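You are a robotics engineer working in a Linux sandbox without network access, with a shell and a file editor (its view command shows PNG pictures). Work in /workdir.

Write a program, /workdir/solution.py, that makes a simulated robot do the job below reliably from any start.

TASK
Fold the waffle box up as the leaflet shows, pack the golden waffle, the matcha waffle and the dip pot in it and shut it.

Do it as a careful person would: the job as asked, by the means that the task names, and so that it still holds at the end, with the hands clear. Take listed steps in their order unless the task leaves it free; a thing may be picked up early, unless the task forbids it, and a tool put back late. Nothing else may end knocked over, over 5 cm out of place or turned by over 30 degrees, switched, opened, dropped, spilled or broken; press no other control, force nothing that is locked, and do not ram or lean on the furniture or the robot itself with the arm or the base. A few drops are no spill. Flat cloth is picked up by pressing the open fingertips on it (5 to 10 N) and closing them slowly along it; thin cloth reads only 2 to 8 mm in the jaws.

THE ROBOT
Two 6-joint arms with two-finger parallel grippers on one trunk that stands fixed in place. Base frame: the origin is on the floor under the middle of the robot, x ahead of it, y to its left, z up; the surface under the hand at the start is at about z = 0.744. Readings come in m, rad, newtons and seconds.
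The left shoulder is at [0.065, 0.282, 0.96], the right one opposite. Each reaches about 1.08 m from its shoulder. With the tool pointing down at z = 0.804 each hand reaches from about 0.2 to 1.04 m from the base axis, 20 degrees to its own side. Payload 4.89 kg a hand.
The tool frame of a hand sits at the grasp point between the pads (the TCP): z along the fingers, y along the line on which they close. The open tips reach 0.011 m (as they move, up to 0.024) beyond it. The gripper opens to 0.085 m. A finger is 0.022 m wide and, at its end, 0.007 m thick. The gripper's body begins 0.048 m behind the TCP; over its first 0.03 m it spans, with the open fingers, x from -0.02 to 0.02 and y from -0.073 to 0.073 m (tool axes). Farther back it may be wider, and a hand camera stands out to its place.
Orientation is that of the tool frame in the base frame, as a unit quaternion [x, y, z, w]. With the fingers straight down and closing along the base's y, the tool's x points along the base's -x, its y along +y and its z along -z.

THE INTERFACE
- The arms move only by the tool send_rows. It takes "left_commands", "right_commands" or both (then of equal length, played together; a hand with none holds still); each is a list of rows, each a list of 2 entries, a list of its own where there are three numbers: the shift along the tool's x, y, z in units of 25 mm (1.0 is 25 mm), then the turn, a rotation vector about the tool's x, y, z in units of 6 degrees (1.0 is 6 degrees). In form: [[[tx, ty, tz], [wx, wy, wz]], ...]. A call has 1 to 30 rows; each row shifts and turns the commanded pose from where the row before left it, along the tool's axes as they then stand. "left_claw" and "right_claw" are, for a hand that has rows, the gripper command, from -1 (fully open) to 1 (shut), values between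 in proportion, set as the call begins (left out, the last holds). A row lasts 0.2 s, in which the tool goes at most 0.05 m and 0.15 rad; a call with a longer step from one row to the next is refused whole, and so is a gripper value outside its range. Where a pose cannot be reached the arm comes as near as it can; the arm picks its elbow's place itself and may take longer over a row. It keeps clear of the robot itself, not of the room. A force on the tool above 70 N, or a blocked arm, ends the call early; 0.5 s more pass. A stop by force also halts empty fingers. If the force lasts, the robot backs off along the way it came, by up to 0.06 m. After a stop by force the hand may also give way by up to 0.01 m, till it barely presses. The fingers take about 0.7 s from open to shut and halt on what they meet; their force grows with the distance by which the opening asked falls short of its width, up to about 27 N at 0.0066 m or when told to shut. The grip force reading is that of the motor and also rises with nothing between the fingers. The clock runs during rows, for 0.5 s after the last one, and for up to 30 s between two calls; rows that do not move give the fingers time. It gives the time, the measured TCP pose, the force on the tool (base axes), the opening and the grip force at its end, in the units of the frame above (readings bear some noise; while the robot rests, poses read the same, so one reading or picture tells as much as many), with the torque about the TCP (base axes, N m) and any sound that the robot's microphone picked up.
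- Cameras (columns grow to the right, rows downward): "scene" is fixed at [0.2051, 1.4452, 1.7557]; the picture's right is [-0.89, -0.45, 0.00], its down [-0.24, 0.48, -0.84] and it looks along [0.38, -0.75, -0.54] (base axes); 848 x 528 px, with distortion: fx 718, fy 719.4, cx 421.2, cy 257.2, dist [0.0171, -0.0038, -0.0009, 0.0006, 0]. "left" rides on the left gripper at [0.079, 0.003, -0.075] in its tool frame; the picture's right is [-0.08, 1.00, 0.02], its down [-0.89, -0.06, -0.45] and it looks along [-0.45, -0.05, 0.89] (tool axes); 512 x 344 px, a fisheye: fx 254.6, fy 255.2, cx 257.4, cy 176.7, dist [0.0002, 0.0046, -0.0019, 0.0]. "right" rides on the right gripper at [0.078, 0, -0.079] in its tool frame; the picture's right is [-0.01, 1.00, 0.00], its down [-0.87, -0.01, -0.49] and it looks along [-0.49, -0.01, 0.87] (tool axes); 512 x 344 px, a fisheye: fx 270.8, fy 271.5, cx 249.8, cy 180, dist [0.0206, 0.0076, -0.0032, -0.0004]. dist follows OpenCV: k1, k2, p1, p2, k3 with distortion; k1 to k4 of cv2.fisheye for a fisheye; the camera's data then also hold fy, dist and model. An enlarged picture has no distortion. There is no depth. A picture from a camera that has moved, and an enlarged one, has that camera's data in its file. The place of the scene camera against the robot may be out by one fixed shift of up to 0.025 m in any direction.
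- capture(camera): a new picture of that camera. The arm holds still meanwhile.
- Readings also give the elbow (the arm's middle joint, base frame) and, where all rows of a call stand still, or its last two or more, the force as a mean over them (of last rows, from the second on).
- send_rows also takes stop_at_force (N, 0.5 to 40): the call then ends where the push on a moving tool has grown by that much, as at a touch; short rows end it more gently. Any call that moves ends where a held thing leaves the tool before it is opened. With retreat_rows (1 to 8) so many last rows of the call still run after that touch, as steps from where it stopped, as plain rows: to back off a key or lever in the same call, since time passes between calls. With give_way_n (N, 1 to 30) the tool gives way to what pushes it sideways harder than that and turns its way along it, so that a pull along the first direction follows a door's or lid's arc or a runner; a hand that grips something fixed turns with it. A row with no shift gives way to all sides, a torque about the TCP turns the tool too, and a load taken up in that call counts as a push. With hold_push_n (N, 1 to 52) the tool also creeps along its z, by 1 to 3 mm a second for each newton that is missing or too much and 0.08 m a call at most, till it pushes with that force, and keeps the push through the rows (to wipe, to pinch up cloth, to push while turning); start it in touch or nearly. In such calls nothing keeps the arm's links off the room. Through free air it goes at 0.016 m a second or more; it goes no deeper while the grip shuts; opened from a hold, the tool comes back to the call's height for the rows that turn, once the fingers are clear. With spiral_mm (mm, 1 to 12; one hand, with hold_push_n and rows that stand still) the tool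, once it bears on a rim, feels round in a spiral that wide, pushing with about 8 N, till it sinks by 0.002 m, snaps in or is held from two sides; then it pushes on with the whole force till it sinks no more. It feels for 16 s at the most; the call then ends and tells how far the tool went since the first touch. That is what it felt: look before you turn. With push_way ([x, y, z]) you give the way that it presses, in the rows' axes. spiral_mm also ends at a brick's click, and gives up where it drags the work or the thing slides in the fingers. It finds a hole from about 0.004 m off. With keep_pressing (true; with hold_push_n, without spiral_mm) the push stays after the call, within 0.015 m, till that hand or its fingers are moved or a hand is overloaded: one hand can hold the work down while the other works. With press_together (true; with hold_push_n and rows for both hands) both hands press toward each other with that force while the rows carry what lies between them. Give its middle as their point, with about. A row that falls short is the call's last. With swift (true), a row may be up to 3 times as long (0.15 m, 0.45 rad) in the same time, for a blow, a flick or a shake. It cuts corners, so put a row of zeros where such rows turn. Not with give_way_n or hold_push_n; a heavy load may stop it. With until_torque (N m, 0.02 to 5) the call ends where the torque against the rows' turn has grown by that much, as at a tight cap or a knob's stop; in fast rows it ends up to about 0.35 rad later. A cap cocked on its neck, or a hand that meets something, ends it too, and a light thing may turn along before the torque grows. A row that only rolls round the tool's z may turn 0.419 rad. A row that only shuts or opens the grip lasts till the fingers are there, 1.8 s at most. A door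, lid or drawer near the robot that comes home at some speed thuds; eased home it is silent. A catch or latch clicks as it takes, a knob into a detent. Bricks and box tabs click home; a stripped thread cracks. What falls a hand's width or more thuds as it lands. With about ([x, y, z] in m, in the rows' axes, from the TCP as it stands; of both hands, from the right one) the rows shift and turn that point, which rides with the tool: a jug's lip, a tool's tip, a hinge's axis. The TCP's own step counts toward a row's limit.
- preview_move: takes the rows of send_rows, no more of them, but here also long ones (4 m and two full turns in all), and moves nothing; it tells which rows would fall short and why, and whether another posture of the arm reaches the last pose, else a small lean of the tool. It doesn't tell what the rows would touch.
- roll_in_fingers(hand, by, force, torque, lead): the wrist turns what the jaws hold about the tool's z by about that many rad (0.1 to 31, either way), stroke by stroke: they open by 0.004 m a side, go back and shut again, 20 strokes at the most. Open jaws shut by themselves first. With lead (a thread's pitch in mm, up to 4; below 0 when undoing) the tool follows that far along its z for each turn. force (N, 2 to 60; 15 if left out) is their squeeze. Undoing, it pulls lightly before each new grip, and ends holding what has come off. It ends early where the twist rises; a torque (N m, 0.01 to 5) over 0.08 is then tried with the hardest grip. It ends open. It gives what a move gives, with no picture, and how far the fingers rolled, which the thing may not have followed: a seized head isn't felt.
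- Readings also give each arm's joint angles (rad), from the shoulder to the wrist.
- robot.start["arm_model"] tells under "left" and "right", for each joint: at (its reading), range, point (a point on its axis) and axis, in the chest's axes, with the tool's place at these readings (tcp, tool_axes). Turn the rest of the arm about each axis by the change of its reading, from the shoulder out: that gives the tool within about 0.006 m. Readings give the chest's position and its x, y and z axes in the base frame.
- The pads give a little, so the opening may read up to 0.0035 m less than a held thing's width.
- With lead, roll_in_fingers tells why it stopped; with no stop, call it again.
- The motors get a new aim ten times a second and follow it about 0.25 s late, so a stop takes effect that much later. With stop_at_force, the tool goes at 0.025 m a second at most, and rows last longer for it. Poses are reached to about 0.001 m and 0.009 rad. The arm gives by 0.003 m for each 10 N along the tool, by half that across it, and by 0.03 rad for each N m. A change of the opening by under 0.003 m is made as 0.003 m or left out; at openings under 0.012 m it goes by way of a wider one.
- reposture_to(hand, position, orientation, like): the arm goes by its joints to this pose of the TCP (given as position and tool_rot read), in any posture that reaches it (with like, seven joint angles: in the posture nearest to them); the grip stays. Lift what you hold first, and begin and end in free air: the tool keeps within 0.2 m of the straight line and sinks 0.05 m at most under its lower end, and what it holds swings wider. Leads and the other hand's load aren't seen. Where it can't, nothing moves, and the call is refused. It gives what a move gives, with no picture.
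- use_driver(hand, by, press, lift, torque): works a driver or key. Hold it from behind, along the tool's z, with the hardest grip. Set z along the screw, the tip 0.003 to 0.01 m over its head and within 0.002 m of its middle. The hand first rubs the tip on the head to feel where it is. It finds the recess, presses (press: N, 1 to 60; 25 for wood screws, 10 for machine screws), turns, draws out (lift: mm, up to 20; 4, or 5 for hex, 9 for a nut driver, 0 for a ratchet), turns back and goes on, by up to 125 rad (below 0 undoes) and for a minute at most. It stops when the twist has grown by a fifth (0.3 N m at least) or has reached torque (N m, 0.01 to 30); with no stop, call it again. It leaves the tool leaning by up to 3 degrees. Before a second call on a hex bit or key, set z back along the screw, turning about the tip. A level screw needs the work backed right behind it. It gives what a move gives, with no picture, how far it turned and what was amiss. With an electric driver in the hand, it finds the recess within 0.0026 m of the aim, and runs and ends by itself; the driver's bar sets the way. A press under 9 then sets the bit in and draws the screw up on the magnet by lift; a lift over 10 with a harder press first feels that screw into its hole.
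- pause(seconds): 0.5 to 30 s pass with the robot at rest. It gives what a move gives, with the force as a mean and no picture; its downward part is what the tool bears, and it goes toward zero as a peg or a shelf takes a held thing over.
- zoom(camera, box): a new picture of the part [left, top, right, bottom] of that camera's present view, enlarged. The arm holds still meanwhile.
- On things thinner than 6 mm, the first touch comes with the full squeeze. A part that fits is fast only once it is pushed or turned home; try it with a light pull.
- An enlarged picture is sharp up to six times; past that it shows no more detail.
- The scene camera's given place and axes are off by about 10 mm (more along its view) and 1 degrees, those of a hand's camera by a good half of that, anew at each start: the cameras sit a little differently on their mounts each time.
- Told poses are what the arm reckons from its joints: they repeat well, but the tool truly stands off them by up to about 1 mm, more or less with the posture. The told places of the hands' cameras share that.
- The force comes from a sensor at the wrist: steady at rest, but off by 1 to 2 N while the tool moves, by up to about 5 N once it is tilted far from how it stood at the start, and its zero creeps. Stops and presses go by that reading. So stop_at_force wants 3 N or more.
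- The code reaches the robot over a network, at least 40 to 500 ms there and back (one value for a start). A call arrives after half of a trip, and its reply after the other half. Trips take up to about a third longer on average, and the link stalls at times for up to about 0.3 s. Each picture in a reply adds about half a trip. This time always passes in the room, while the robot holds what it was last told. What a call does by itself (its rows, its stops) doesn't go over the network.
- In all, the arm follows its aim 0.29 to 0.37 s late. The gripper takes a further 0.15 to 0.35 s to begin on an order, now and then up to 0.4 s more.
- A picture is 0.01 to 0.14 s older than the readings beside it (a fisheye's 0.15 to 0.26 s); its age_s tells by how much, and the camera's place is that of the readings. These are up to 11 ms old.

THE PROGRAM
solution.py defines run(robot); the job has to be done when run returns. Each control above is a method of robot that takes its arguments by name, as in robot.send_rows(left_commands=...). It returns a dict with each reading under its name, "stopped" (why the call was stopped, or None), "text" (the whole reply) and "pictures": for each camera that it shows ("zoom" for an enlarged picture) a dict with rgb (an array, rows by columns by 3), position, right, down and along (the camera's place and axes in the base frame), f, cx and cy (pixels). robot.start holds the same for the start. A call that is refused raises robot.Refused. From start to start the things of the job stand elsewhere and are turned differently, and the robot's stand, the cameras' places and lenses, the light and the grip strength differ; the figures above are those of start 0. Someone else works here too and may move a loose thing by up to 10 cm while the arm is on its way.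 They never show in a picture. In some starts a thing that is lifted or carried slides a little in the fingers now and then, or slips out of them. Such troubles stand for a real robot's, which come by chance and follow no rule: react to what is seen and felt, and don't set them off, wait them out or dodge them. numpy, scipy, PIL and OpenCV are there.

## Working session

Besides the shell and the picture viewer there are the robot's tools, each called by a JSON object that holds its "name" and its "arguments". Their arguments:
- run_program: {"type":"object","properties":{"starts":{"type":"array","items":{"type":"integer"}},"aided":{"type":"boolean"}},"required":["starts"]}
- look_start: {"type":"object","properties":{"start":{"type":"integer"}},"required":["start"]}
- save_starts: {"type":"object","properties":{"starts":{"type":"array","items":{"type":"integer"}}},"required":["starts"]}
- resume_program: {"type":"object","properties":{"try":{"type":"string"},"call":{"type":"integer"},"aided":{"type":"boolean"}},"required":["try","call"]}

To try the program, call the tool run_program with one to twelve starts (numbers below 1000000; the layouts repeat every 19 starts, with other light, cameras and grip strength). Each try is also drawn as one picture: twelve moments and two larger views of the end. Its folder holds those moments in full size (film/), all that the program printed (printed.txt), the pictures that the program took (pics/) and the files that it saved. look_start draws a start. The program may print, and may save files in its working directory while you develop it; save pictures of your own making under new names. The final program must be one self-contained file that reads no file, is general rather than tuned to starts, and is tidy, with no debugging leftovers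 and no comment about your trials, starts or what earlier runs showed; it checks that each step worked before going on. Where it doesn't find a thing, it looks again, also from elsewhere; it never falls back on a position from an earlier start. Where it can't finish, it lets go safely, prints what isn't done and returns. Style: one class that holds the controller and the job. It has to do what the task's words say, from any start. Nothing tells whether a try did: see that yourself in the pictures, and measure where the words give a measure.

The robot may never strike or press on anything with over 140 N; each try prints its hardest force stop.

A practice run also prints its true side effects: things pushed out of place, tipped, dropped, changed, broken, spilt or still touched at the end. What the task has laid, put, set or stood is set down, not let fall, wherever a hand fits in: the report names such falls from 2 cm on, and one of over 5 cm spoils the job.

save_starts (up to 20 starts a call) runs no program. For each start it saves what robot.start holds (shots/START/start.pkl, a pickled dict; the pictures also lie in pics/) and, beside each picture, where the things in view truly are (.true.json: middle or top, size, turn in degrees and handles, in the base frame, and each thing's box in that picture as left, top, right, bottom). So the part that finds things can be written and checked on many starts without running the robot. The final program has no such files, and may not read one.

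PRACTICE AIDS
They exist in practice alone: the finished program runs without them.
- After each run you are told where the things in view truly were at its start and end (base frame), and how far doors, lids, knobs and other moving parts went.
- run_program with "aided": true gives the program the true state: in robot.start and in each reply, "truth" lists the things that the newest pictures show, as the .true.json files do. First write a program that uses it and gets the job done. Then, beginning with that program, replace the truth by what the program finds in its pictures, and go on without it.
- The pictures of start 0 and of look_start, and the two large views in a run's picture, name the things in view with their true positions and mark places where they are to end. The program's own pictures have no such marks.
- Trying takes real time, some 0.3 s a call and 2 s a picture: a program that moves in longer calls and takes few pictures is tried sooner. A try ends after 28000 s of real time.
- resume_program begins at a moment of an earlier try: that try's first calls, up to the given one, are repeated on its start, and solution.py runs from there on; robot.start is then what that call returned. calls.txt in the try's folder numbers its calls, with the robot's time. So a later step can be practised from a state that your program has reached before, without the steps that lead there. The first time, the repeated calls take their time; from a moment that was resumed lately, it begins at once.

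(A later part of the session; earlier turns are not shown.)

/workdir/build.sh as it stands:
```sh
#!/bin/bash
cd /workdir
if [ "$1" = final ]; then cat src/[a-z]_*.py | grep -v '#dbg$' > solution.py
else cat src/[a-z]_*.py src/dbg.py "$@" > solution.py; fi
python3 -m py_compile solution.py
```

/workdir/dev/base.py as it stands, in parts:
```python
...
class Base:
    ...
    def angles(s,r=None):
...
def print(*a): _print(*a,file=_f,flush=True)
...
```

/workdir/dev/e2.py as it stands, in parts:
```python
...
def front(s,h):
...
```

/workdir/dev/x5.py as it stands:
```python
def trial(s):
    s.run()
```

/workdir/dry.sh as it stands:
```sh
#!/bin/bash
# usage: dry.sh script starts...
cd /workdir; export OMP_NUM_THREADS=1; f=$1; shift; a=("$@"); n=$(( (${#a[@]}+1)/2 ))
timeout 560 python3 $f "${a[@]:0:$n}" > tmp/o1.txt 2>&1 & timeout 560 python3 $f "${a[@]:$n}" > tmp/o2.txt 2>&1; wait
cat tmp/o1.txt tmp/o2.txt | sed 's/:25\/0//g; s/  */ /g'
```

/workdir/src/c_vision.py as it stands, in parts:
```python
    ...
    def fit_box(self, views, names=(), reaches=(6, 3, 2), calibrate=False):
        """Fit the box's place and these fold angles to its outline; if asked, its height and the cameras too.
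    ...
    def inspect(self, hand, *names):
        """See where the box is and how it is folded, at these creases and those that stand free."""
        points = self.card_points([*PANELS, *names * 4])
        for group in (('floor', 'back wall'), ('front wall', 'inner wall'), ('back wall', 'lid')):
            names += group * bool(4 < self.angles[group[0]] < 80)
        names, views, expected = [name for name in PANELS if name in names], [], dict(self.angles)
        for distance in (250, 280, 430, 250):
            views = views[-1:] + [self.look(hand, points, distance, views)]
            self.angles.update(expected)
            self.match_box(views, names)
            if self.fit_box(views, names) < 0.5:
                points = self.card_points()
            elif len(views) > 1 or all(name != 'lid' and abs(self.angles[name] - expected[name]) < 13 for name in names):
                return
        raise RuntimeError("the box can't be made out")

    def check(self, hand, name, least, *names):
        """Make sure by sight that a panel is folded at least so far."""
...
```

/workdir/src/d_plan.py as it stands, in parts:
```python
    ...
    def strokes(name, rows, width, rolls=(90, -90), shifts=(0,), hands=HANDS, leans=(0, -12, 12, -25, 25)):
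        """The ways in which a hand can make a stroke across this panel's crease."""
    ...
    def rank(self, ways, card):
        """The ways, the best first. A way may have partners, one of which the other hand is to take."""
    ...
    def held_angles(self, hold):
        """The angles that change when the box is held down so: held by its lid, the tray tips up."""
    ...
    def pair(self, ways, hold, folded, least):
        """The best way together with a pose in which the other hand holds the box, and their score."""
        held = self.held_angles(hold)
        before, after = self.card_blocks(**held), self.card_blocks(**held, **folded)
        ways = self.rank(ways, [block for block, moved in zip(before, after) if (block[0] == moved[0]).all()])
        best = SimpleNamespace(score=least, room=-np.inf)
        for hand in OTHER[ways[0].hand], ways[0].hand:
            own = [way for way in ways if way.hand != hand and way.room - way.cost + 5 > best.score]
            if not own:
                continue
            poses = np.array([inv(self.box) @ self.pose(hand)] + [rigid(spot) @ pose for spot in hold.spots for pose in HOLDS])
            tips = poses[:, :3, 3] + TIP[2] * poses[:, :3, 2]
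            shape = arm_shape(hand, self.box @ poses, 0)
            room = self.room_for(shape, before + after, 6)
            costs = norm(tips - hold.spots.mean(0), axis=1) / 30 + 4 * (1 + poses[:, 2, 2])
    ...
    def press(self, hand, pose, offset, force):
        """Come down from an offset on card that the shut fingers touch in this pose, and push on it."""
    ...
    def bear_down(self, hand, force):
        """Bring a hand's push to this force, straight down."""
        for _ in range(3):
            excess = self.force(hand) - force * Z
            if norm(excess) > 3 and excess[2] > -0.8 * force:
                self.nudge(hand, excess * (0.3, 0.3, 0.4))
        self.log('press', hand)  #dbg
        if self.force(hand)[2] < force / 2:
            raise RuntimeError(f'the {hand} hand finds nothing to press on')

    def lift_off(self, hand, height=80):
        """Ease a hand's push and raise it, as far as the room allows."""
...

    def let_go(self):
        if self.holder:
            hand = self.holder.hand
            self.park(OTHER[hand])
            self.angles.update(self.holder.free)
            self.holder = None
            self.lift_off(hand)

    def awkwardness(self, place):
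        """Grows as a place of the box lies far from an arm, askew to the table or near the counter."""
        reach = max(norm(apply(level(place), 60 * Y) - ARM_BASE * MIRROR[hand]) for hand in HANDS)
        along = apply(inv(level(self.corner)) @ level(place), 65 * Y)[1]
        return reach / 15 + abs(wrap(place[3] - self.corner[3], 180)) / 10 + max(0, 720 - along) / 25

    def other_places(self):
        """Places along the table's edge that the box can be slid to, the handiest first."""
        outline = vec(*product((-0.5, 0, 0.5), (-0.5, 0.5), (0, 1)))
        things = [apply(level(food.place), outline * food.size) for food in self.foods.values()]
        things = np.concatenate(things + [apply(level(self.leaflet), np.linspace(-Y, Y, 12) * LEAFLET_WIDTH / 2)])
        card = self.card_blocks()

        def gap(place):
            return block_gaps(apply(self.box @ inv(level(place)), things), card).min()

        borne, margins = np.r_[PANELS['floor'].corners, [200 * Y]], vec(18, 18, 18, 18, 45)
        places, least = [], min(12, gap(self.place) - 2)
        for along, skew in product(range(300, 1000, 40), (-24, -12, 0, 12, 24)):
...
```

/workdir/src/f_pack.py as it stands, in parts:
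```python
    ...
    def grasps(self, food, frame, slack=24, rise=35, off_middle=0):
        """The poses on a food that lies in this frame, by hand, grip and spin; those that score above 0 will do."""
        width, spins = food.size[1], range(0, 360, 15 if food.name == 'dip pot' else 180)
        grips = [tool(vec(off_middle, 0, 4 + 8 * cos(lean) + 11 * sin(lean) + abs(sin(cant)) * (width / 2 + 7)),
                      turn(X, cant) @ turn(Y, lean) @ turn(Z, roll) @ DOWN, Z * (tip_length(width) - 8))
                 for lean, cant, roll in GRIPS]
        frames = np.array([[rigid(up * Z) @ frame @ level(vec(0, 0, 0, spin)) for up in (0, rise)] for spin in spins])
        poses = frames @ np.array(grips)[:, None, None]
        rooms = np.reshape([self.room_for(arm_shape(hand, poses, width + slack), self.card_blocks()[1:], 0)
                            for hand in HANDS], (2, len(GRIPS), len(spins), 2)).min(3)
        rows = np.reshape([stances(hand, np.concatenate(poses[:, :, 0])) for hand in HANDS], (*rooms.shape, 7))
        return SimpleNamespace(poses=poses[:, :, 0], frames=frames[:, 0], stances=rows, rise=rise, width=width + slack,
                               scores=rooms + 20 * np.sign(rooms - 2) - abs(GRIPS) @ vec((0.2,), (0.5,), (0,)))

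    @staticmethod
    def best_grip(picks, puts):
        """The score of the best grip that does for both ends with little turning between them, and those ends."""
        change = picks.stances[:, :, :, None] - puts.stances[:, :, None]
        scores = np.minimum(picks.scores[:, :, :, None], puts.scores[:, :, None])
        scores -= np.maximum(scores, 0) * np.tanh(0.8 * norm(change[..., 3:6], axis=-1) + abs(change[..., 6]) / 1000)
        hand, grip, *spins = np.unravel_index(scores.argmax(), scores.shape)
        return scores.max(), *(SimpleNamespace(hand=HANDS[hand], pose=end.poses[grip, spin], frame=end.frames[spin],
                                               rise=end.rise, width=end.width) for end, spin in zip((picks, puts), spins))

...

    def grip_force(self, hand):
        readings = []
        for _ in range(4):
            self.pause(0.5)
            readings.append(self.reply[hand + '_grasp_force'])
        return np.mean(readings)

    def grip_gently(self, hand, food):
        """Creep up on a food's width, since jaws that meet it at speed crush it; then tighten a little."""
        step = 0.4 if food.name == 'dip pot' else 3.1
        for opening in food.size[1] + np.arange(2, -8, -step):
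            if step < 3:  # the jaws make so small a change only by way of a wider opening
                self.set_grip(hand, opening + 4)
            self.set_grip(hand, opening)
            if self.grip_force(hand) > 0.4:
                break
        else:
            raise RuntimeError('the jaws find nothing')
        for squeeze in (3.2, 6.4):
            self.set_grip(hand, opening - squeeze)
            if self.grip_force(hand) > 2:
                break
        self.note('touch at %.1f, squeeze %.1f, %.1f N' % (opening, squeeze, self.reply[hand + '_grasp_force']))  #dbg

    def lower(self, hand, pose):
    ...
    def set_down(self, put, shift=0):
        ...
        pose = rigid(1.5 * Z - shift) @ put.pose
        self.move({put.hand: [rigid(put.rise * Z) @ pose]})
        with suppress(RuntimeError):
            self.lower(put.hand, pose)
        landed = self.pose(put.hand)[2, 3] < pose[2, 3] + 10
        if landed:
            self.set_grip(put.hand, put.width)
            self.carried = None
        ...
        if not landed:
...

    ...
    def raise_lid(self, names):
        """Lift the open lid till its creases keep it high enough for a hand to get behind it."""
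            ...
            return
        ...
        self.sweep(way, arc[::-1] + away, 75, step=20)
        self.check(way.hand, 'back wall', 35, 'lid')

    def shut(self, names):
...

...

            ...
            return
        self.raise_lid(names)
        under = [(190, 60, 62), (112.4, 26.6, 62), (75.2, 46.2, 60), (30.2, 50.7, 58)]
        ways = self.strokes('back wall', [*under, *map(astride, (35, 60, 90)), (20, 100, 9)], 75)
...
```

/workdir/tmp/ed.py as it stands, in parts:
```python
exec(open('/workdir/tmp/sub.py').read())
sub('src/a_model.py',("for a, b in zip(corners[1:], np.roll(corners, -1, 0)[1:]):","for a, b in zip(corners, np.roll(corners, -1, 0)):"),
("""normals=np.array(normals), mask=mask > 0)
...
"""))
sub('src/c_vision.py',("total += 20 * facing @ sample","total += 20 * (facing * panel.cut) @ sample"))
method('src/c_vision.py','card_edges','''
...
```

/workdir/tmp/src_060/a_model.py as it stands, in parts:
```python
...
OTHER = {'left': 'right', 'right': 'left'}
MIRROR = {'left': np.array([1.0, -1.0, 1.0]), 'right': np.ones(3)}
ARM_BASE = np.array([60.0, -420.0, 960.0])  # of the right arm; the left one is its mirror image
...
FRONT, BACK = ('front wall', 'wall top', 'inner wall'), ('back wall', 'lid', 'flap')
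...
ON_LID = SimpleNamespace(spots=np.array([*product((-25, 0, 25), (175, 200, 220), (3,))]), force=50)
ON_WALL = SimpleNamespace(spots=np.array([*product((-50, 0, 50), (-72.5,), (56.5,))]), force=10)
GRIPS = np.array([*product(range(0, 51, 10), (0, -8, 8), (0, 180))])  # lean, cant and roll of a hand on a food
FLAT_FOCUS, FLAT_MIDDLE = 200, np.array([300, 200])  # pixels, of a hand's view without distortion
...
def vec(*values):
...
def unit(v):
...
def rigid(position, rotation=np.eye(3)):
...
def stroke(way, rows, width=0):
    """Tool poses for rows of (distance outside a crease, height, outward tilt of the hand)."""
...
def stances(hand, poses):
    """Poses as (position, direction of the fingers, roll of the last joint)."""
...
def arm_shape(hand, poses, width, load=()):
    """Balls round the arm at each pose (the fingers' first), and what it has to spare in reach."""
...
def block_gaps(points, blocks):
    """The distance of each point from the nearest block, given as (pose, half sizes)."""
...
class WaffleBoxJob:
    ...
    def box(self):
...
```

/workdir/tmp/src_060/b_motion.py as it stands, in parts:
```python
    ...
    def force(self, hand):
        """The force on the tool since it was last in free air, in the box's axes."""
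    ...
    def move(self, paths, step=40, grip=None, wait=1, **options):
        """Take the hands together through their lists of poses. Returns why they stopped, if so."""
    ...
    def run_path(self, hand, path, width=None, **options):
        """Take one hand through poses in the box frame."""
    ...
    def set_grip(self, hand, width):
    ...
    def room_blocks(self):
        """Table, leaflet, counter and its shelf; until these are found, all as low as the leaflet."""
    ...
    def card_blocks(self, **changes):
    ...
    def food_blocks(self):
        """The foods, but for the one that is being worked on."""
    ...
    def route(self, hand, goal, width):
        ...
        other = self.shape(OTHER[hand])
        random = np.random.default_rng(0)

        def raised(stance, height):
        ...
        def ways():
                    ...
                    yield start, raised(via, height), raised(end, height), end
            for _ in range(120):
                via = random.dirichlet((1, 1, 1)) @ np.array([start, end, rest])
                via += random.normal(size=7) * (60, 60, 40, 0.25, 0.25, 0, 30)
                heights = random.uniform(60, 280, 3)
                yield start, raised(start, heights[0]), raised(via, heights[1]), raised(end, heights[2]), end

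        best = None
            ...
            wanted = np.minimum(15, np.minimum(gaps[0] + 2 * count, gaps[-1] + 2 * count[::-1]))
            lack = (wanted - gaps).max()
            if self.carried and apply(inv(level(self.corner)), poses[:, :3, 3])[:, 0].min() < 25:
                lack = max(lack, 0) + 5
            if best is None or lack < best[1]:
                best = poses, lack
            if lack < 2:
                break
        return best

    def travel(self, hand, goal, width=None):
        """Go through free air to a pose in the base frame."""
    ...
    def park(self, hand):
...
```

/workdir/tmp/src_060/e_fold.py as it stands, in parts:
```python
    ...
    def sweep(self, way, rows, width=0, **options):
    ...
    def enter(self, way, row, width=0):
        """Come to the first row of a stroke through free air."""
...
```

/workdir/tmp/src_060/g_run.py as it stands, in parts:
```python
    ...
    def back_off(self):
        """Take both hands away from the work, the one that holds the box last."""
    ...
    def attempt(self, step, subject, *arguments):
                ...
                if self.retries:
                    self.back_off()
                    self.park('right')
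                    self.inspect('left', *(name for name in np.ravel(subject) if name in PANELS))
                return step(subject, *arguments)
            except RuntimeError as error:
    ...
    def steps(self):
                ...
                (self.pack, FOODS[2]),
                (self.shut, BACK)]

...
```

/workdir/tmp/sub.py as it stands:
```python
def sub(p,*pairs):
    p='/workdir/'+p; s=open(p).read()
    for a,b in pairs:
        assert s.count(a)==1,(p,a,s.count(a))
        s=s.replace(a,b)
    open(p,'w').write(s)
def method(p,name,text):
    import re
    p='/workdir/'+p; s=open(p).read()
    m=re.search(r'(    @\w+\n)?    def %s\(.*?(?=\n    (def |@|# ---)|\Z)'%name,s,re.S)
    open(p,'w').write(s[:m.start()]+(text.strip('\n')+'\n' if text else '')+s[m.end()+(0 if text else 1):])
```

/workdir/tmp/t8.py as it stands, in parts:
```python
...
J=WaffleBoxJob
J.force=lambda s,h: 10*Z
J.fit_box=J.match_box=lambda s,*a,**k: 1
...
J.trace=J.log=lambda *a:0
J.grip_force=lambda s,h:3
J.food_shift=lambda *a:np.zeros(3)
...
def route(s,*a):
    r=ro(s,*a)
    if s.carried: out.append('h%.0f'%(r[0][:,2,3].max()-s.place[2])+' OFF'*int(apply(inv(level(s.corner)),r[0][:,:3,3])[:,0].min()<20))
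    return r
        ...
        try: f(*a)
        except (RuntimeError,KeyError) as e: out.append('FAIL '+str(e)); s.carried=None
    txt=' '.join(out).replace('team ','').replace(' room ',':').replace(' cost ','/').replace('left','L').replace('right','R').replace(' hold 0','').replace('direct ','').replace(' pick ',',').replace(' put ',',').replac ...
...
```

```bash
cd /workdir && cp -r src tmp/src_065 && cat > tmp/e1.py <<'EOF'
exec(open('/workdir/tmp/sub.py').read())
sub('src/a_model.py',("(0, -8, 8), (0, 180))","(0, -4, 4), (0, 180))"),("(56.5,))]), force=10)","(56.5,))]), force=20)"))
sub('src/d_plan.py',("""            held = self.held_angles(hold)
            self.press(OTHER[hand], plan.hold, vec(0, -35, 125) if held else 65 * Z, hold.force)
            self.holder = SimpleNamespace(hand=OTHER[hand], hold=hold, free={name: self.angles[name] for name in held})
            self.angles.update(held)
""","""            self.hold_down(OTHER[hand], plan.hold, hold)
"""),("""        for _ in range(3):
            excess""","""        for _ in range(4):
            excess"""),("excess * (0.3, 0.3, 0.4)","excess / 3.1"))
method('src/d_plan.py','press','''
    def hold_down(self, hand, pose, hold):
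        """Come down on card that the shut fingers touch in this pose, and push on it."""
        offset = vec(0, -35, 125) if hold is ON_LID else 65 * Z
        self.travel(hand, self.box @ rigid(offset) @ pose, 0)
        self.holder = SimpleNamespace(hand=hand, hold=hold, free={name: self.angles[name] for name in BACK[:2]})
        self.angles.update(self.held_angles(hold))
        self.run_path(hand, [rigid(6 * unit(offset)) @ pose], stop_at_force=7)
        outward = unit((self.aim[hand][:3, 3] - ARM_BASE * MIRROR[hand]) * (1, 1, 0)) @ self.box[:3, :3]
        self.run_path(hand, [pose, rigid(-(1.5 + hold.force / 4) * (Z + 0.18 * outward)) @ pose], step=4)
        self.bear_down(hand, hold.force)
''')
method('src/d_plan.py','let_go','''
    def let_go(self):
        """Take away the hand that holds the box, and leave the tray standing flat."""
        if self.holder:
            hand = self.holder.hand
            self.park(OTHER[hand])
            if self.holder.hold is ON_LID:
                self.angles.update(self.holder.free)
            self.holder = None
            self.lift_off(hand)
        if self.angles['floor'] > 4:
            self.lower_tray()

    def lower_tray(self):
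        """A tray that was tipped up may stay so, balanced by the lid; push its floor down."""
        rows = [(-30, 150, 12), (-50, 52 * np.tan(np.radians(self.angles['floor'])), 12)]
        way = self.rank(self.strokes('back wall', rows, 0, rolls=(0, 180)), self.card_blocks())[0]
        self.note('tray %s room %.0f cost %.0f' % (way.hand, way.room, way.cost), self.box_error())  #dbg
        self.park(OTHER[way.hand])
        self.enter(way, rows[0])
        self.move({way.hand: [self.box @ pose for pose in stroke(way, [rows[1], (-52, 8, 12)])]}, stop_at_force=8)
        self.log('tray', way.hand)  #dbg
        self.angles['floor'] = 0
        self.sweep(way, rows[:1])
        self.inspect(way.hand)
''')
method('src/f_pack.py','grip_gently','''
    def grip_gently(self, hand, food):
        """Creep up on a food's width, since jaws that aim past it crush it; on a waffle, tighten a little."""
        pot = food.name == 'dip pot'
        for opening in food.size[1] + np.arange(1.5, -8, -0.3):
            self.set_grip(hand, opening + 3.6)  # the jaws make a small change only by way of a wider opening
            self.set_grip(hand, opening)
            if self.grip_force(hand, 1) > 0.15 and self.grip_force(hand) > (1 if pot else 0.55):
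                break
        else:
            raise RuntimeError('the jaws find nothing')
        for squeeze in () if pot else (3.1, 6.2):
            self.set_grip(hand, opening - squeeze)
            if self.grip_force(hand) > 1:
                break
        self.note('touch at %.1f, squeeze %.1f, %.1f N' % (opening, opening - self.grip[hand], self.reply[hand + '_grasp_force']))  #dbg
''')
sub('src/f_pack.py',("""    def grip_force(self, hand):
        readings = []
        for _ in range(4):""","""    def grip_force(self, hand, count=4):
        readings = []
        for _ in range(count):"""),
("vec(off_middle, 0, 4 + 8","vec(off_middle, 0, 3 + 8"),
("self.check(way.hand, 'back wall', 35, 'lid')","self.check(way.hand, 'back wall', 26, 'lid')"),
("        self.raise_lid(names)\n",""),
("""        self.holder = None
        self.lift_off(front.hand, 12)""","""        self.log('55', front.hand)  #dbg
        if self.force(front.hand)[2] < ON_WALL.force / 3:
            raise RuntimeError('the box has slipped away')
        self.holder = None
        self.lift_off(front.hand, 12)"""))
sub('src/g_run.py',("                (self.shut, BACK)]","                (self.raise_lid, BACK),\n                (self.shut, BACK)]"),
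("""        self.back_off()


def run""","""        with suppress(RuntimeError):
            self.back_off()


def run"""))
EOF
python3 tmp/e1.py && sed -i 's/J.grip_force=lambda s,h:3/J.grip_force=lambda s,h,c=4:3/; s/J.force=lambda s,h: 10\*Z/J.force=lambda s,h: 20*Z/' tmp/t8.py && ./build.sh dev/x5.py && cat tmp/t6.py && sed -n 1,40p tmp/dryrobot.py
```

```text
exec(open('/workdir/tmp/dryrobot.py').read())
J=WaffleBoxJob
J.force=lambda s,h: 40*Z
J.load=lambda s,w: vec(30,5)
J.fit_box=lambda s,*a,**k: 1
J.match_box=lambda s,*a,**k: 1
J.check=lambda s,h,n,*a: s.inspect(h)
J.trace=J.log=lambda *a:0
ims=[]
for i in map(int,sys.argv[1:]):
    s=job(i); out=[]; t0=time.time()
    s.note=lambda *a: a[0].startswith('pressed') or out.append(' '.join(map(str,a)))
    s.move({hand: [rigid(Z * max(0, REST_HEIGHT - aim[2, 3])) @ aim] for hand, aim in s.aim.items()})
    p0=s.place.copy()
    for f,*a in s.steps()[:12]:
        out.append('|'+(''.join(w[0] for w in a[0].split()) if a and isinstance(a[0],str) else f.__name__[:5]))
        try: f(*a)
        except RuntimeError as e: out.append('FAIL '+str(e))
    txt=' '.join(out).replace('team ','').replace(' room ',':').replace(' cost ','/').replace('left','L').replace('right','R').replace(' hold 0','')
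    import re; print(i,'%.0fs sim %.0f'%(time.time()-t0,s.reply['time_s']),re.sub(r' hold \d+','*',txt),flush=True)
    s.let_go(); s.back_off()
    pickle.dump(({k:v for k,v in s.__dict__.items() if k not in ('robot','note','keep')},s.robot.r),open('folded%d.pkl'%i,'wb'))
    p1=s.place; s.place=p0; ims.append(sketch(s,[p1],str(i)))
    cv2.imwrite('sk%d.png'%i,ims[-1])
import os,sys,pickle,json,time,types
os.chdir('/workdir/tmp'); exec(open('/workdir/solution.py').read())
class Dry:
    class Refused(Exception): pass
    def __init__(s,i):
        s.start=pickle.load(open(f'/workdir/shots/{i}/start.pkl','rb'))
        T={}
        for c in ['scene','left','right']:
            for t in json.load(open(f'/workdir/shots/{i}/pics/000_{c}.true.json'))['things']: T[t['name']]=t
        s.start['truth']=list(T.values()); s.r=dict(s.start); s.r['text']=''; s.r['stopped']=None; s.calls=0
    def send_rows(s,**k):
        r=dict(s.r); s.calls+=1
        for h in HANDS:
            if h+'_commands' in k:
                p=np.array(r[h+'_position']); R=Rotation.from_quat(r[h+'_tool_rot'])
                for t,w in k[h+'_commands']:
                    assert norm(t)<=2 and norm(w)*6<=8.59
                    p=p+R.apply(t)*.025; R=R*Rotation.from_rotvec(np.radians(6)*np.array(w))
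                r[h+'_position']=p; r[h+'_tool_rot']=R.as_quat(); n=len(k[h+'_commands'])
                if h+'_claw' in k: r[h+'_gripper_width']=(1-k[h+'_claw'])*.0425
        r['time_s']+=n*.2+.8; s.r=r; return r
    def pause(s,seconds): s.r['time_s']+=seconds; return s.r
    def capture(s,camera):
        p=dict(s.start['pictures'][camera])
        if camera!='scene':
            T=[rigid(r[camera+'_position'],Rotation.from_quat(r[camera+'_tool_rot']).as_matrix()) for r in (s.start,s.r)]; T=T[1]@inv(T[0])
            p['position']=apply(T,np.array(p['position']))
            for k in ('right','down','along'): p[k]=T[:3,:3]@p[k]
        return {'pictures':{camera:p}}
def topmap(s,views,extra=()):
    g=s.table_grid(); acc=np.zeros(g.shape); n=np.zeros(g.shape[:2])+1e-6
    for v in views:
        m=s.in_sight(v,g); acc+=sample(v.rgb,project(v.lens,v.eye,g))*m[...,None]; n+=m
    im=np.uint8(np.clip(acc/n[...,None]*1.2,0,255))[:,:,::-1].copy()
    def poly(P,c,cl=False): cv2.polylines(im,[np.int32((P[:,:2]-g[0,0,:2])/4*16)],cl,c,1,cv2.LINE_AA,4)
    if s.corner is not None: poly(apply(level(s.corner),vec((600,0,0),(0,0,0),(0,1200,0))),(0,0,255))
    if s.leaflet is not None: poly(apply(level(s.leaflet),vec((60,210,0),(0,210,0),(0,-210,0),(60,-210,0))),(255,0,0))
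    for f in s.foods.values(): poly(apply(level(f.place),vec((1,1,0),(1,-1,0),(-1,-1,0),(-1,1,0))*f.size/2),(255,255,0),True)
    for pl in extra:
        for p in PANELS.values(): poly(apply(level(pl),p.corners),(0,255,0),True)
```

```bash
cd /workdir && cat > tmp/e1.py <<'EOF'
exec(open('/workdir/tmp/sub.py').read())
sub('src/c_vision.py',("        for distance in (250, 280, 430, 250):\n            views = views[-1:]","        for distance, least in ((250, 0.5), (280, 0.46), (430, 0.42), (250, 0.38)):\n            views = views[-1:]"),
("if self.fit_box(views, names) < 0.5:","if self.fit_box(views, names) < least:"))
EOF
python3 tmp/e1.py && ./build.sh dev/x5.py && sed -i "s/s.note=lambda \*a: a\[0\].startswith('pressed') or out.append(' '.join(map(str,a)))/s.note=lambda *a: a[0].startswith('pressed') or out.append(a[0] if a[0].startswith('tray') else ' '.join(map(str,a)))/" tmp/t6.py && python3 - <<'EOF'
s=open('/workdir/tmp/t6.py').read()
s=s.replace("    txt=' '.join(out)","    s.let_go(); s.back_off()\n    txt=' '.join(out)").replace("    s.let_go(); s.back_off()\n    pickle","    pickle")
open('/workdir/tmp/t6.py','w').write(s)
EOF
time ./dry.sh tmp/t6.py 0 1 2 3 4 5 6 7 8 9 | sed 's/sim .*|break/|break/'
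```

```text
0 38s |break move by [-21.8 -40.8 0. 24. ] from 20 slide L L* |lw L:24/0* |rw L:18/0* tray L |f L:18/0* tray L tray L
1 38s |break R:22/4* |rw L:24/0* |lw R* tray L |f R:20/0* tray L tray L
2 38s |break L* |lw R:21/4* |rw L* tray L |f L:20/0* tray L tray L
3 33s |break L* |lw R:23/0* |rw L:18/0* tray L |f L:18/0* tray L tray L
4 37s |break R:22/4* |rw L:24/0* |lw R* tray L |f R:20/0* tray L tray L
5 43s |break L* |lw L:24/0* |rw L* tray L |f L:20/0* tray L tray L
6 27s |break L* |lw R:23/0* |rw L:18/0* tray L |f L:20/0* tray L tray L
7 70s |break L* |lw move by [ 145.1 -139.6 0. 24. ] from -40 slide L R:24/0* |rw L:18/0* tray L |f L:20/0* tray L tray L
8 42s |break move by [-1. 40. 0. 0.] from 6 slide L R* |rw R* |lw L:19/4* tray L |f L:20/0* tray L tray L
9 62s |break L* |lw move by [ 59.1 -58.7 0. 24. ] from -1 slide L R:24/0* |rw L:18/0* tray L |f L:20/0* tray L tray L
real	4m4.511s
user	6m24.511s
sys	0m38.959s
```

```bash
cd /workdir && time ./dry.sh tmp/t6.py 10 11 12 13 14 15 16 17 18 | sed 's/sim .*|break/|break/'; grep -c FAIL tmp/o1.txt tmp/o2.txt
```

```text
10 33s |break move by [ 8.7 39.1 0. 0. ] from 4 slide L R* |rw L:24/0* |lw R* tray L |f R:20/0* tray L tray L
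11 43s |break L* |lw move by [ 28.9 -75.9 0. 12. ] from 11 slide L R:24/0* |rw L* tray L |f L:20/0* tray L tray L
12 32s |break R* |rw L:24/0* |lw R* tray L |f R:20/0* tray L tray L
13 34s |break R* |rw R* |lw R* tray L |f R:20/0* tray L tray L
14 60s |break L* |lw move by [ 13.6 -119.2 0. 0. ] from 9 slide L R:24/0* |rw L* tray L |f L:20/0* tray L tray L
15 32s |break R:25/8* |rw R:24/0* |lw L:19/4* tray L |f R:20/0* tray L tray L
16 39s |break L* |lw R:23/0* |rw L:18/0* tray L |f L:20/0* tray L tray L
17 48s |break L* |lw move by [ 43.1 -71.3 0. 24. ] from -6 slide L L* |rw L:18/0* tray L |f L:20/0* tray L tray L
18 82s |break L* |lw move by [ 91.3 -79.1 0. -12. ] from -40 slide L L:10/0* (14 10 64) |rw move by [-54. 59. 0. 24.] from -19 tray L slide L L:18/0* |f L:14/0* (25 22 448) tray L tray L
tmp/o1.txt:0
tmp/o2.txt:0
real	3m24.078s
user	6m7.072s
sys	0m33.228s
```

```bash
cd /workdir && time ./dry.sh tmp/t8.py 0 1 2 3 4 5 6 7 8 9 | cut -c1-520
```

```text
0 7s sim 490 |pack R 39,43,45 lean10 h120 |push |pack R 16,18,36 lean11 h120 |push |pack R h120 |rais L* |shut L*
1 7s sim 513 |pack R 19,41,45 lean20 h180 |push |pack R 29,43,34 lean11 h250 |push |pack R 36,41,45 lean20 h180 |rais R:25/8* |shut R*
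2 20s sim 586 |pack R -261,-261,45 move by [-130.7 201.3 0. 0. ] from -41 slide L turn L:8/-31 (60, 150, 55) by60 L 33,38,45 lean30 h120 |push |pack R 16,43,36 lean20 h120 |push |pack R 23,37,45 lean30 h120 |rais L* |shut L:24/0*
3 8s sim 520 |pack R 41,43,45 lean10 h120 |push |pack R 11,33,28 stage R 14 lean50 h62 R 28,45,28 lean4 h120 |push |pack R 41,43,45 lean10 h120 |rais L* |shut L*
Traceback (most recent call last):
 File "/workdir/tmp/t8.py", line 38, in <module>
 try: f(*a)
 ~^^^^
 File "<string>", line 1545, in pack
ValueError: min() iterable argument is empty
5 17s sim 517 |pack R 32,41,45 lean11 h120 |push |pack R -150,-150,31 turn R:21/-29 (25, 135, 40) by25 R 18,35,31 lean30 h120 |push |pack R 38,41,45 lean20 h120 |rais L* |shut L*
6 7s sim 488 |pack R 42,45,45 lean0 h120 |push |pack R 30,41,33 lean11 h120 |push |pack R 41,43,44 lean0 h120 |rais L* |shut L*
7 9s sim 482 |pack L 44,45,45 lean0 h120 |push |pack L 24,43,28 lean0 h120 |push |pack L 21,39,45 lean20 h120 |rais move by [-145.1 139.6 0. -24. ] from 12 slide L:24/0 L* |shut L*
8 9s sim 589 |pack R 13,43,45 stage R 22 lean10 h61 L h250 |push |pack R -50,34,34 stage R 15 lean50 h62 L 31,45,34 lean4 h250 |push |pack R 19,39,45 lean30 h180 |rais R* |shut R:22/0*
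9 20s sim 614 |pack L -185,-185,45 turn R:23/-34 (60, 150, 40) by60 R -110,39,45 stage R 12 lean40 h248 L 43,45,45 lean0 h250 |push |pack L 18,35,31 lean20 h120 |push |pack L 28,41,45 lean20 h120 |rais move by [-59.1 58.7 0. -24. ] from 20 slide L:25/4 L* |shut L*
real	1m1.606s
user	1m53.780s
sys	0m0.914s
```

```bash
cd /workdir && time ./dry.sh tmp/t8.py 10 11 12 13 14 15 16 17 18 | cut -c1-520
```

```text
10 8s sim 506 |pack R 43,45,45 lean0 h253 |push |pack R 36,45,37 lean4 h180 |push |pack R 37,43,45 lean20 h180 |rais R* |shut R*
11 8s sim 514 |pack R h120 |push |pack L 39,45,39 lean0 h120 |push |pack R 18,35,45 lean30 h120 |rais L* |shut L*
12 7s sim 507 |pack R 43,45,45 lean0 h250 |push |pack R 36,45,37 lean4 h180 |push |pack R 40,43,45 lean10 h180 |rais R* |shut R*
13 9s sim 547 |pack R 10,39,45 stage R 22 lean30 h62 R h279 |push |pack R 21,45,22 lean4 h250 |push |pack R 33,41,45 lean20 travel R 18 lack 6.4 h180 |rais R* |shut R*
14 10s sim 562 |pack R 26,37,45 lean30 travel R 5 lack 2.6 h120 |push |pack R 13,39,22 lean20 h120 |push |pack R 41,43,45 lean10 h120 |rais L* |shut move by [-4.5 39.7 0. 0. ] from 7 slide L:21/4 L*
15 16s sim 590 |pack R -38,-36,45 turn R:25/-33 (45, -135, 40) by-45 R 7,39,45 stage R 21 lean20 h63 L 43,45,45 lean0 h250 |push |pack L 16,41,41 lean30 h250 |push |pack R 39,41,45 lean20 h250 |rais R:25/8* |shut R:25/4*
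16 8s sim 527 |pack R 41,43,45 lean10 h120 |push |pack R 10,37,25 stage R 12 lean30 h64 L 25,45,25 lean4 h120 |push |pack R 31,39,45 lean20 h120 |rais L* |shut L*
17 11s sim 561 |pack L 36,43,45 lean10 h120 |push |pack R -49,16,34 stage R 10 lean50 h62 L 28,43,34 lean0 h120 |push |pack L h120 |rais L* |shut move by [-22.4 -6. 0. -24. ] from -12 slide L L*
18 26s sim 527 |pack L 41,45,45 lean0 h120 |push |pack L -333,-333,34 turn L:5/-30 (60, 150, 55) by60 L 27,37,34 lean30 h120 |push |pack L h120 |rais L* |shut move by [-27. 29.5 0. -24. ] from -40 slide L:25/4 L*
real	1m1.626s
user	1m42.247s
sys	0m1.002s
```

```bash
cd /workdir && sed -i 's/except (RuntimeError,KeyError) as e/except (RuntimeError,KeyError,ValueError) as e/' tmp/t8.py && python3 tmp/t8.py 4 | cut -c1-700; sed 's/(0, -4, 4), (0, 180)/(0, -4, 4, -8, 8), (0, 180)/' -i solution.py; python3 tmp/t8.py 4 | cut -c1-700; ./build.sh dev/x5.py
```

```text
4 13s sim 257 |pack R 18,33,45 lean20 travel R 41 lack 11.1 FAIL the R arm has no free way |push FAIL 'golden waffle' |pack R -58,-58,45 turn R:25/-34 (60, 150, 40) by60 R 17,39,45 lean20 h180 travel R 27 lack 14.3 h64 FAIL the R arm has no free way |push FAIL 'matcha waffle' |pack FAIL min() iterable argument is empty |rais R:25/8* |shut R:25/0*
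4 22s sim 540 |pack R 23,37,45 lean21 h250 |push |pack R -58,-58,25 turn R:25/-34 (60, 150, 40) by60 R 18,39,25 lean30 h253 travel R 27 lack 9.4 |push |pack R 40,43,45 lean10 h180 |rais R:25/8* |shut R:25/0*
```

View /workdir/tmp/sk4.png

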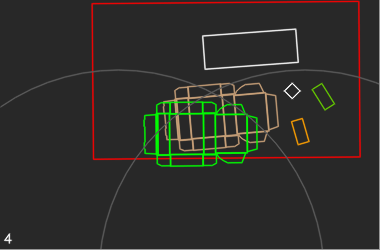

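```bash
cd /workdir && cat > tmp/t9.py <<'EOF'
src=open('/workdir/tmp/t8.py').read()
src=src.replace("    if s.carried: out.append('h%","""    if r[1]>6:
        hand,goal,w=a; P=r[0]; sh=arm_shape(hand,P,w); B=s.room_blocks(); g=lambda b:(block_gaps(sh.centres,b)-sh.radii)
        st=stances(hand,P); print('lack',r[1],'carried',bool(s.carried))
        for k in range(0,len(P),2): print(st[k]*(1,1,1,10,10,10,1),' '.join('%s %.0f@%d'%(n,g(b)[k].min(),g(b)[k].argmin()) for n,b in (('tab',B[:1]),('leaf',B[1:2]),('ctr',B[2:]),('card',s.card_blocks()),('food',s.food_blocks()))),'sp %.0f'%sh.spare[k])
    if s.carried: out.append('h%""")
exec(src)
EOF
python3 tmp/t9.py 4 | cut -c1-150 | sed 's/  */ /g'
```

```text
lack 11.133831042007515 carried False
[ 740.4 -359.6 877.5 -1.2 -2.8 -9.5 -56.4] tab 115@3 leaf 261@0 ctr 60@35 card 167@15 food 124@0 sp 179
[ 740.4 -359.6 935.7 -1.2 -2.8 -9.5 -56.4] tab 158@57 leaf 290@0 ctr 76@35 card 193@9 food 173@0 sp 162
[ 740.4 -359.6 993.8 -1.2 -2.8 -9.5 -56.4] tab 158@57 leaf 319@0 ctr 114@35 card 219@9 food 226@0 sp 140
[ 731. -354.7 985.9 -1.1 -2.7 -9.6 -49.8] tab 158@57 leaf 326@0 ctr 109@35 card 206@9 food 225@0 sp 156
[ 712.2 -345. 970. -0.7 -2.5 -9.7 -36.5] tab 158@57 leaf 342@0 ctr 100@35 card 181@9 food 224@0 sp 188
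[ 693.4 -335.3 954.1 -0.3 -2.2 -9.7 -23.2] tab 158@57 leaf 357@0 ctr 91@35 card 160@9 food 228@0 sp 220
[ 674.5 -325.7 938.2 0.1 -1.9 -9.8 -9.9] tab 158@57 leaf 373@0 ctr 85@35 card 141@9 food 234@0 sp 253
[ 655.7 -316. 922.4 0.5 -1.7 -9.8 3.4] tab 155@3 leaf 373@3 ctr 81@35 card 126@9 food 244@0 sp 285
[ 636.9 -306.3 906.5 0.9 -1.4 -9.9 16.7] tab 142@3 leaf 375@3 ctr 79@35 card 115@9 food 251@3 sp 293
[ 640.3 -310.9 901.6 1. -1.3 -9.9 23.5] tab 138@3 leaf 366@3 ctr 73@35 card 121@9 food 240@3 sp 289
[ 647.2 -320.2 891.9 1.3 -1.1 -9.9 37. ] tab 131@3 leaf 350@3 ctr 61@35 card 136@9 food 219@3 sp 270
[ 654.1 -329.6 882.2 1.6 -1. -9.8 50.5] tab 119@0 leaf 335@3 ctr 50@35 card 131@19 food 199@3 sp 243
[ 660.9 -338.9 872.5 1.8 -0.8 -9.8 64. ] tab 106@0 leaf 323@3 ctr 39@35 card 126@19 food 181@3 sp 216
[ 667.8 -348.2 862.7 2.1 -0.6 -9.8 77.5] tab 94@0 leaf 313@3 ctr 28@35 card 128@19 food 167@3 sp 189
[ 674.6 -357.5 853. 2.4 -0.4 -9.7 91. ] tab 83@0 leaf 305@3 ctr 17@35 card 137@19 food 156@3 sp 162
[ 681.5 -366.8 843.3 2.6 -0.3 -9.6 104.6] tab 73@0 leaf 299@3 ctr 8@35 card 152@19 food 149@3 sp 135
[ 688.3 -376.1 833.6 2.9 -0.1 -9.6 118.1] tab 64@0 leaf 295@3 ctr 4@35 card 172@19 food 145@3 sp 108
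[ 695.2 -385.4 823.9 3.1 0.1 -9.5 131.6] tab 56@0 leaf 293@3 ctr 6@35 card 196@19 food 128@3 sp 81
[ 702.1 -394.7 814.1 3.4 0.2 -9.4 145.1] tab 49@0 leaf 293@3 ctr 13@35 card 199@7 food 115@3 sp 54
[ 705.5 -399.4 809.3 3.5 0.3 -9.4 151.9] tab 46@0 leaf 293@3 ctr 14@38 card 202@7 food 109@3 sp 40
[ 705.5 -399.4 805.2 3.5 0.3 -9.4 151.9] tab 42@0 leaf 292@3 ctr 14@38 card 202@7 food 108@3 sp 40
lack 14.262603313609919 carried True
[ 826.3 -477.5 805.2 0.8 -3.4 -9.4 -101. ] tab 37@3 leaf 174@6 ctr 4@35 card 237@29 food 72@4 sp 142
[ 867.2 -427.7 844. 0.8 -3.4 -9.4 -97. ] tab 76@3 leaf 141@0 ctr 13@35 card 224@14 food 62@0 sp 122
[ 908.2 -377.9 882.7 0.8 -3.4 -9.4 -93. ] tab 115@3 leaf 119@0 ctr 55@35 card 207@14 food 89@3 sp 68
[ 949.1 -328.1 921.5 0.8 -3.4 -9.4 -89. ] tab 154@3 leaf 100@0 ctr 94@47 card 212@15 food 129@3 sp 11
[ 932.6 -296.4 921.5 0.7 -3.4 -9.4 -86.5] tab 154@3 leaf 113@0 ctr 110@47 card 181@11 food 131@3 sp 19
[ 899.6 -233.1 921.5 0.7 -3.4 -9.4 -81.3] tab 154@3 leaf 137@0 ctr 142@47 card 118@10 food 155@3 sp 33
[ 866.5 -169.8 921.5 0.7 -3.4 -9.4 -76.2] tab 154@3 leaf 162@0 ctr 172@47 card 59@9 food 199@0 sp 40
[ 833.5 -106.6 921.5 0.7 -3.4 -9.4 -71.1] tab 154@3 leaf 186@0 ctr 199@47 card 16@3 food 250@0 sp 42
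[800.4 -43.3 921.5 0.7 -3.4 -9.4 -66. ] tab 154@3 leaf 210@0 ctr 226@47 card 37@3 food 310@0 sp 38
[767.4 20. 921.5 0.7 -3.4 -9.4 -60.8] tab 154@3 leaf 235@0 ctr 233@57 card 75@0 food 373@0 sp 28
[734.3 83.3 921.5 0.7 -3.4 -9.4 -55.7] tab 154@3 leaf 266@0 ctr 227@57 card 107@0 food 439@0 sp 13
[717.8 114.9 921.5 0.7 -3.4 -9.4 -53.1] tab 154@3 leaf 287@0 ctr 224@57 card 112@0 food 428@47 sp 3
[717.8 114.9 869.3 0.7 -3.4 -9.4 -53.1] tab 101@3 leaf 262@0 ctr 224@57 card 65@0 food 431@47 sp 14
[717.8 114.9 843.2 0.7 -3.4 -9.4 -53.1] tab 75@3 leaf 252@0 ctr 224@57 card 45@0 food 428@47 sp 19
4 14s sim 257 |pack R 18,33,45 lean20 travel R 41 lack 11.1 FAIL the R arm has no free way |push FAIL 'golden waffle' |pack R -58,-58,45 turn R:25/-34
```

```bash
cd /workdir && cat > tmp/e1.py <<'EOF'
exec(open('/workdir/tmp/sub.py').read())
sub('src/b_motion.py',("        random = np.random.default_rng(0)\n","        random, spread = np.random.default_rng(self.retries), vec(60, 60, 40, 0.25, 0.25, 0, 30)\n"),
("""            for _ in range(120):
                via = random.dirichlet((1, 1, 1)) @ np.array([start, end, rest])
                via += random.normal(size=7) * (60, 60, 40, 0.25, 0.25, 0, 30)
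                heights = random.uniform(60, 280, 3)
                yield start, raised(start, heights[0]), raised(via, heights[1]), raised(end, heights[2]), end
""","""            for _ in range(100):
                via = random.normal(random.dirichlet((1, 1, 1)) @ np.array([start, end, rest]), spread)
                heights = random.uniform(60, 280, 3)
                yield start, raised(start, heights[0]), raised(via, heights[1]), raised(end, heights[2]), end
            for _ in range(200):
                k = random.integers(1, len(best.way) - 1)
                yield *best.way[:k], raised(random.normal(best.way[k], spread / 3), 60), *best.way[k + 1:]
"""),
("            lack = (wanted - gaps).max()\n","            lack = norm(np.maximum(wanted - gaps, 0), 8)\n"),
("                lack = max(lack, 0) + 5\n","                lack += 5\n"),
("""            if best is None or lack < best[1]:
                best = poses, lack
""","""            if best is None or lack < best.lack:
                best = SimpleNamespace(way=way, poses=poses, lack=lack)
"""),("                break\n        return best\n","                break\n        return best.poses, best.lack\n"))
sub('src/f_pack.py',("    @staticmethod\n    def best_grip(picks, puts):","    def best_grip(self, picks, puts):"),
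("        hand, grip, *spins =","        scores *= 1 - 0.2 * self.retries * np.random.default_rng(self.retries).random(scores.shape)\n        hand, grip, *spins ="))
EOF
python3 tmp/e1.py && ./build.sh dev/x5.py && time ./dry.sh tmp/t8.py 4 13 14 2 9 18| cut -c1-520
```

```text
4 19s sim 543 |pack R 18,33,45 lean20 h266 |push |pack R -58,-58,25 turn R:25/-34 (60, 150, 40) by60 R 18,39,25 lean30 h271 |push |pack R 40,43,45 lean10 h180 |rais R:25/8* |shut R*
13 9s sim 549 |pack R 10,39,45 stage R 22 lean30 h62 R h279 |push |pack R 21,45,22 lean4 h250 |push |pack R 33,41,45 lean20 h180 |rais R* |shut R*
14 11s sim 561 |pack R 26,37,45 lean30 h120 |push |pack R 13,39,22 lean20 h120 |push |pack R 41,43,45 lean10 h120 |rais L* |shut move by [-4.5 39.7 0. 0. ] from 7 slide L:21/4 L*
2 21s sim 586 |pack R -261,-261,45 move by [-130.7 201.3 0. 0. ] from -41 slide L turn L:8/-31 (60, 150, 55) by60 L 33,38,45 lean30 h120 |push |pack R 16,43,36 lean20 h120 |push |pack R 23,37,45 lean30 h120 |rais L* |shut L:24/0*
9 21s sim 614 |pack L -185,-185,45 turn R:23/-34 (60, 150, 40) by60 R -110,39,45 stage R 12 lean40 h248 L 43,45,45 lean0 h250 |push |pack L 18,35,31 lean20 h120 |push |pack L 28,41,45 lean20 h120 |rais move by [-59.1 58.7 0. -24. ] from 20 slide L:25/4 L* |shut L*
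18 28s sim 527 |pack L 41,45,45 lean0 h120 |push |pack L -333,-333,34 turn L:5/-30 (60, 150, 55) by60 L 27,37,34 lean30 h120 |push |pack L h120 |rais L* |shut move by [-27. 29.5 0. -24. ] from -40 slide L:25/4 L*
real	1m10.058s
user	1m46.750s
sys	0m1.817s
```

```bash
cd /workdir && cat dev/x5.py && ./build.sh dev/x5.py && grep -c "def lower_tray" solution.py
```

```text
def trial(s):
    s.run()
1
```

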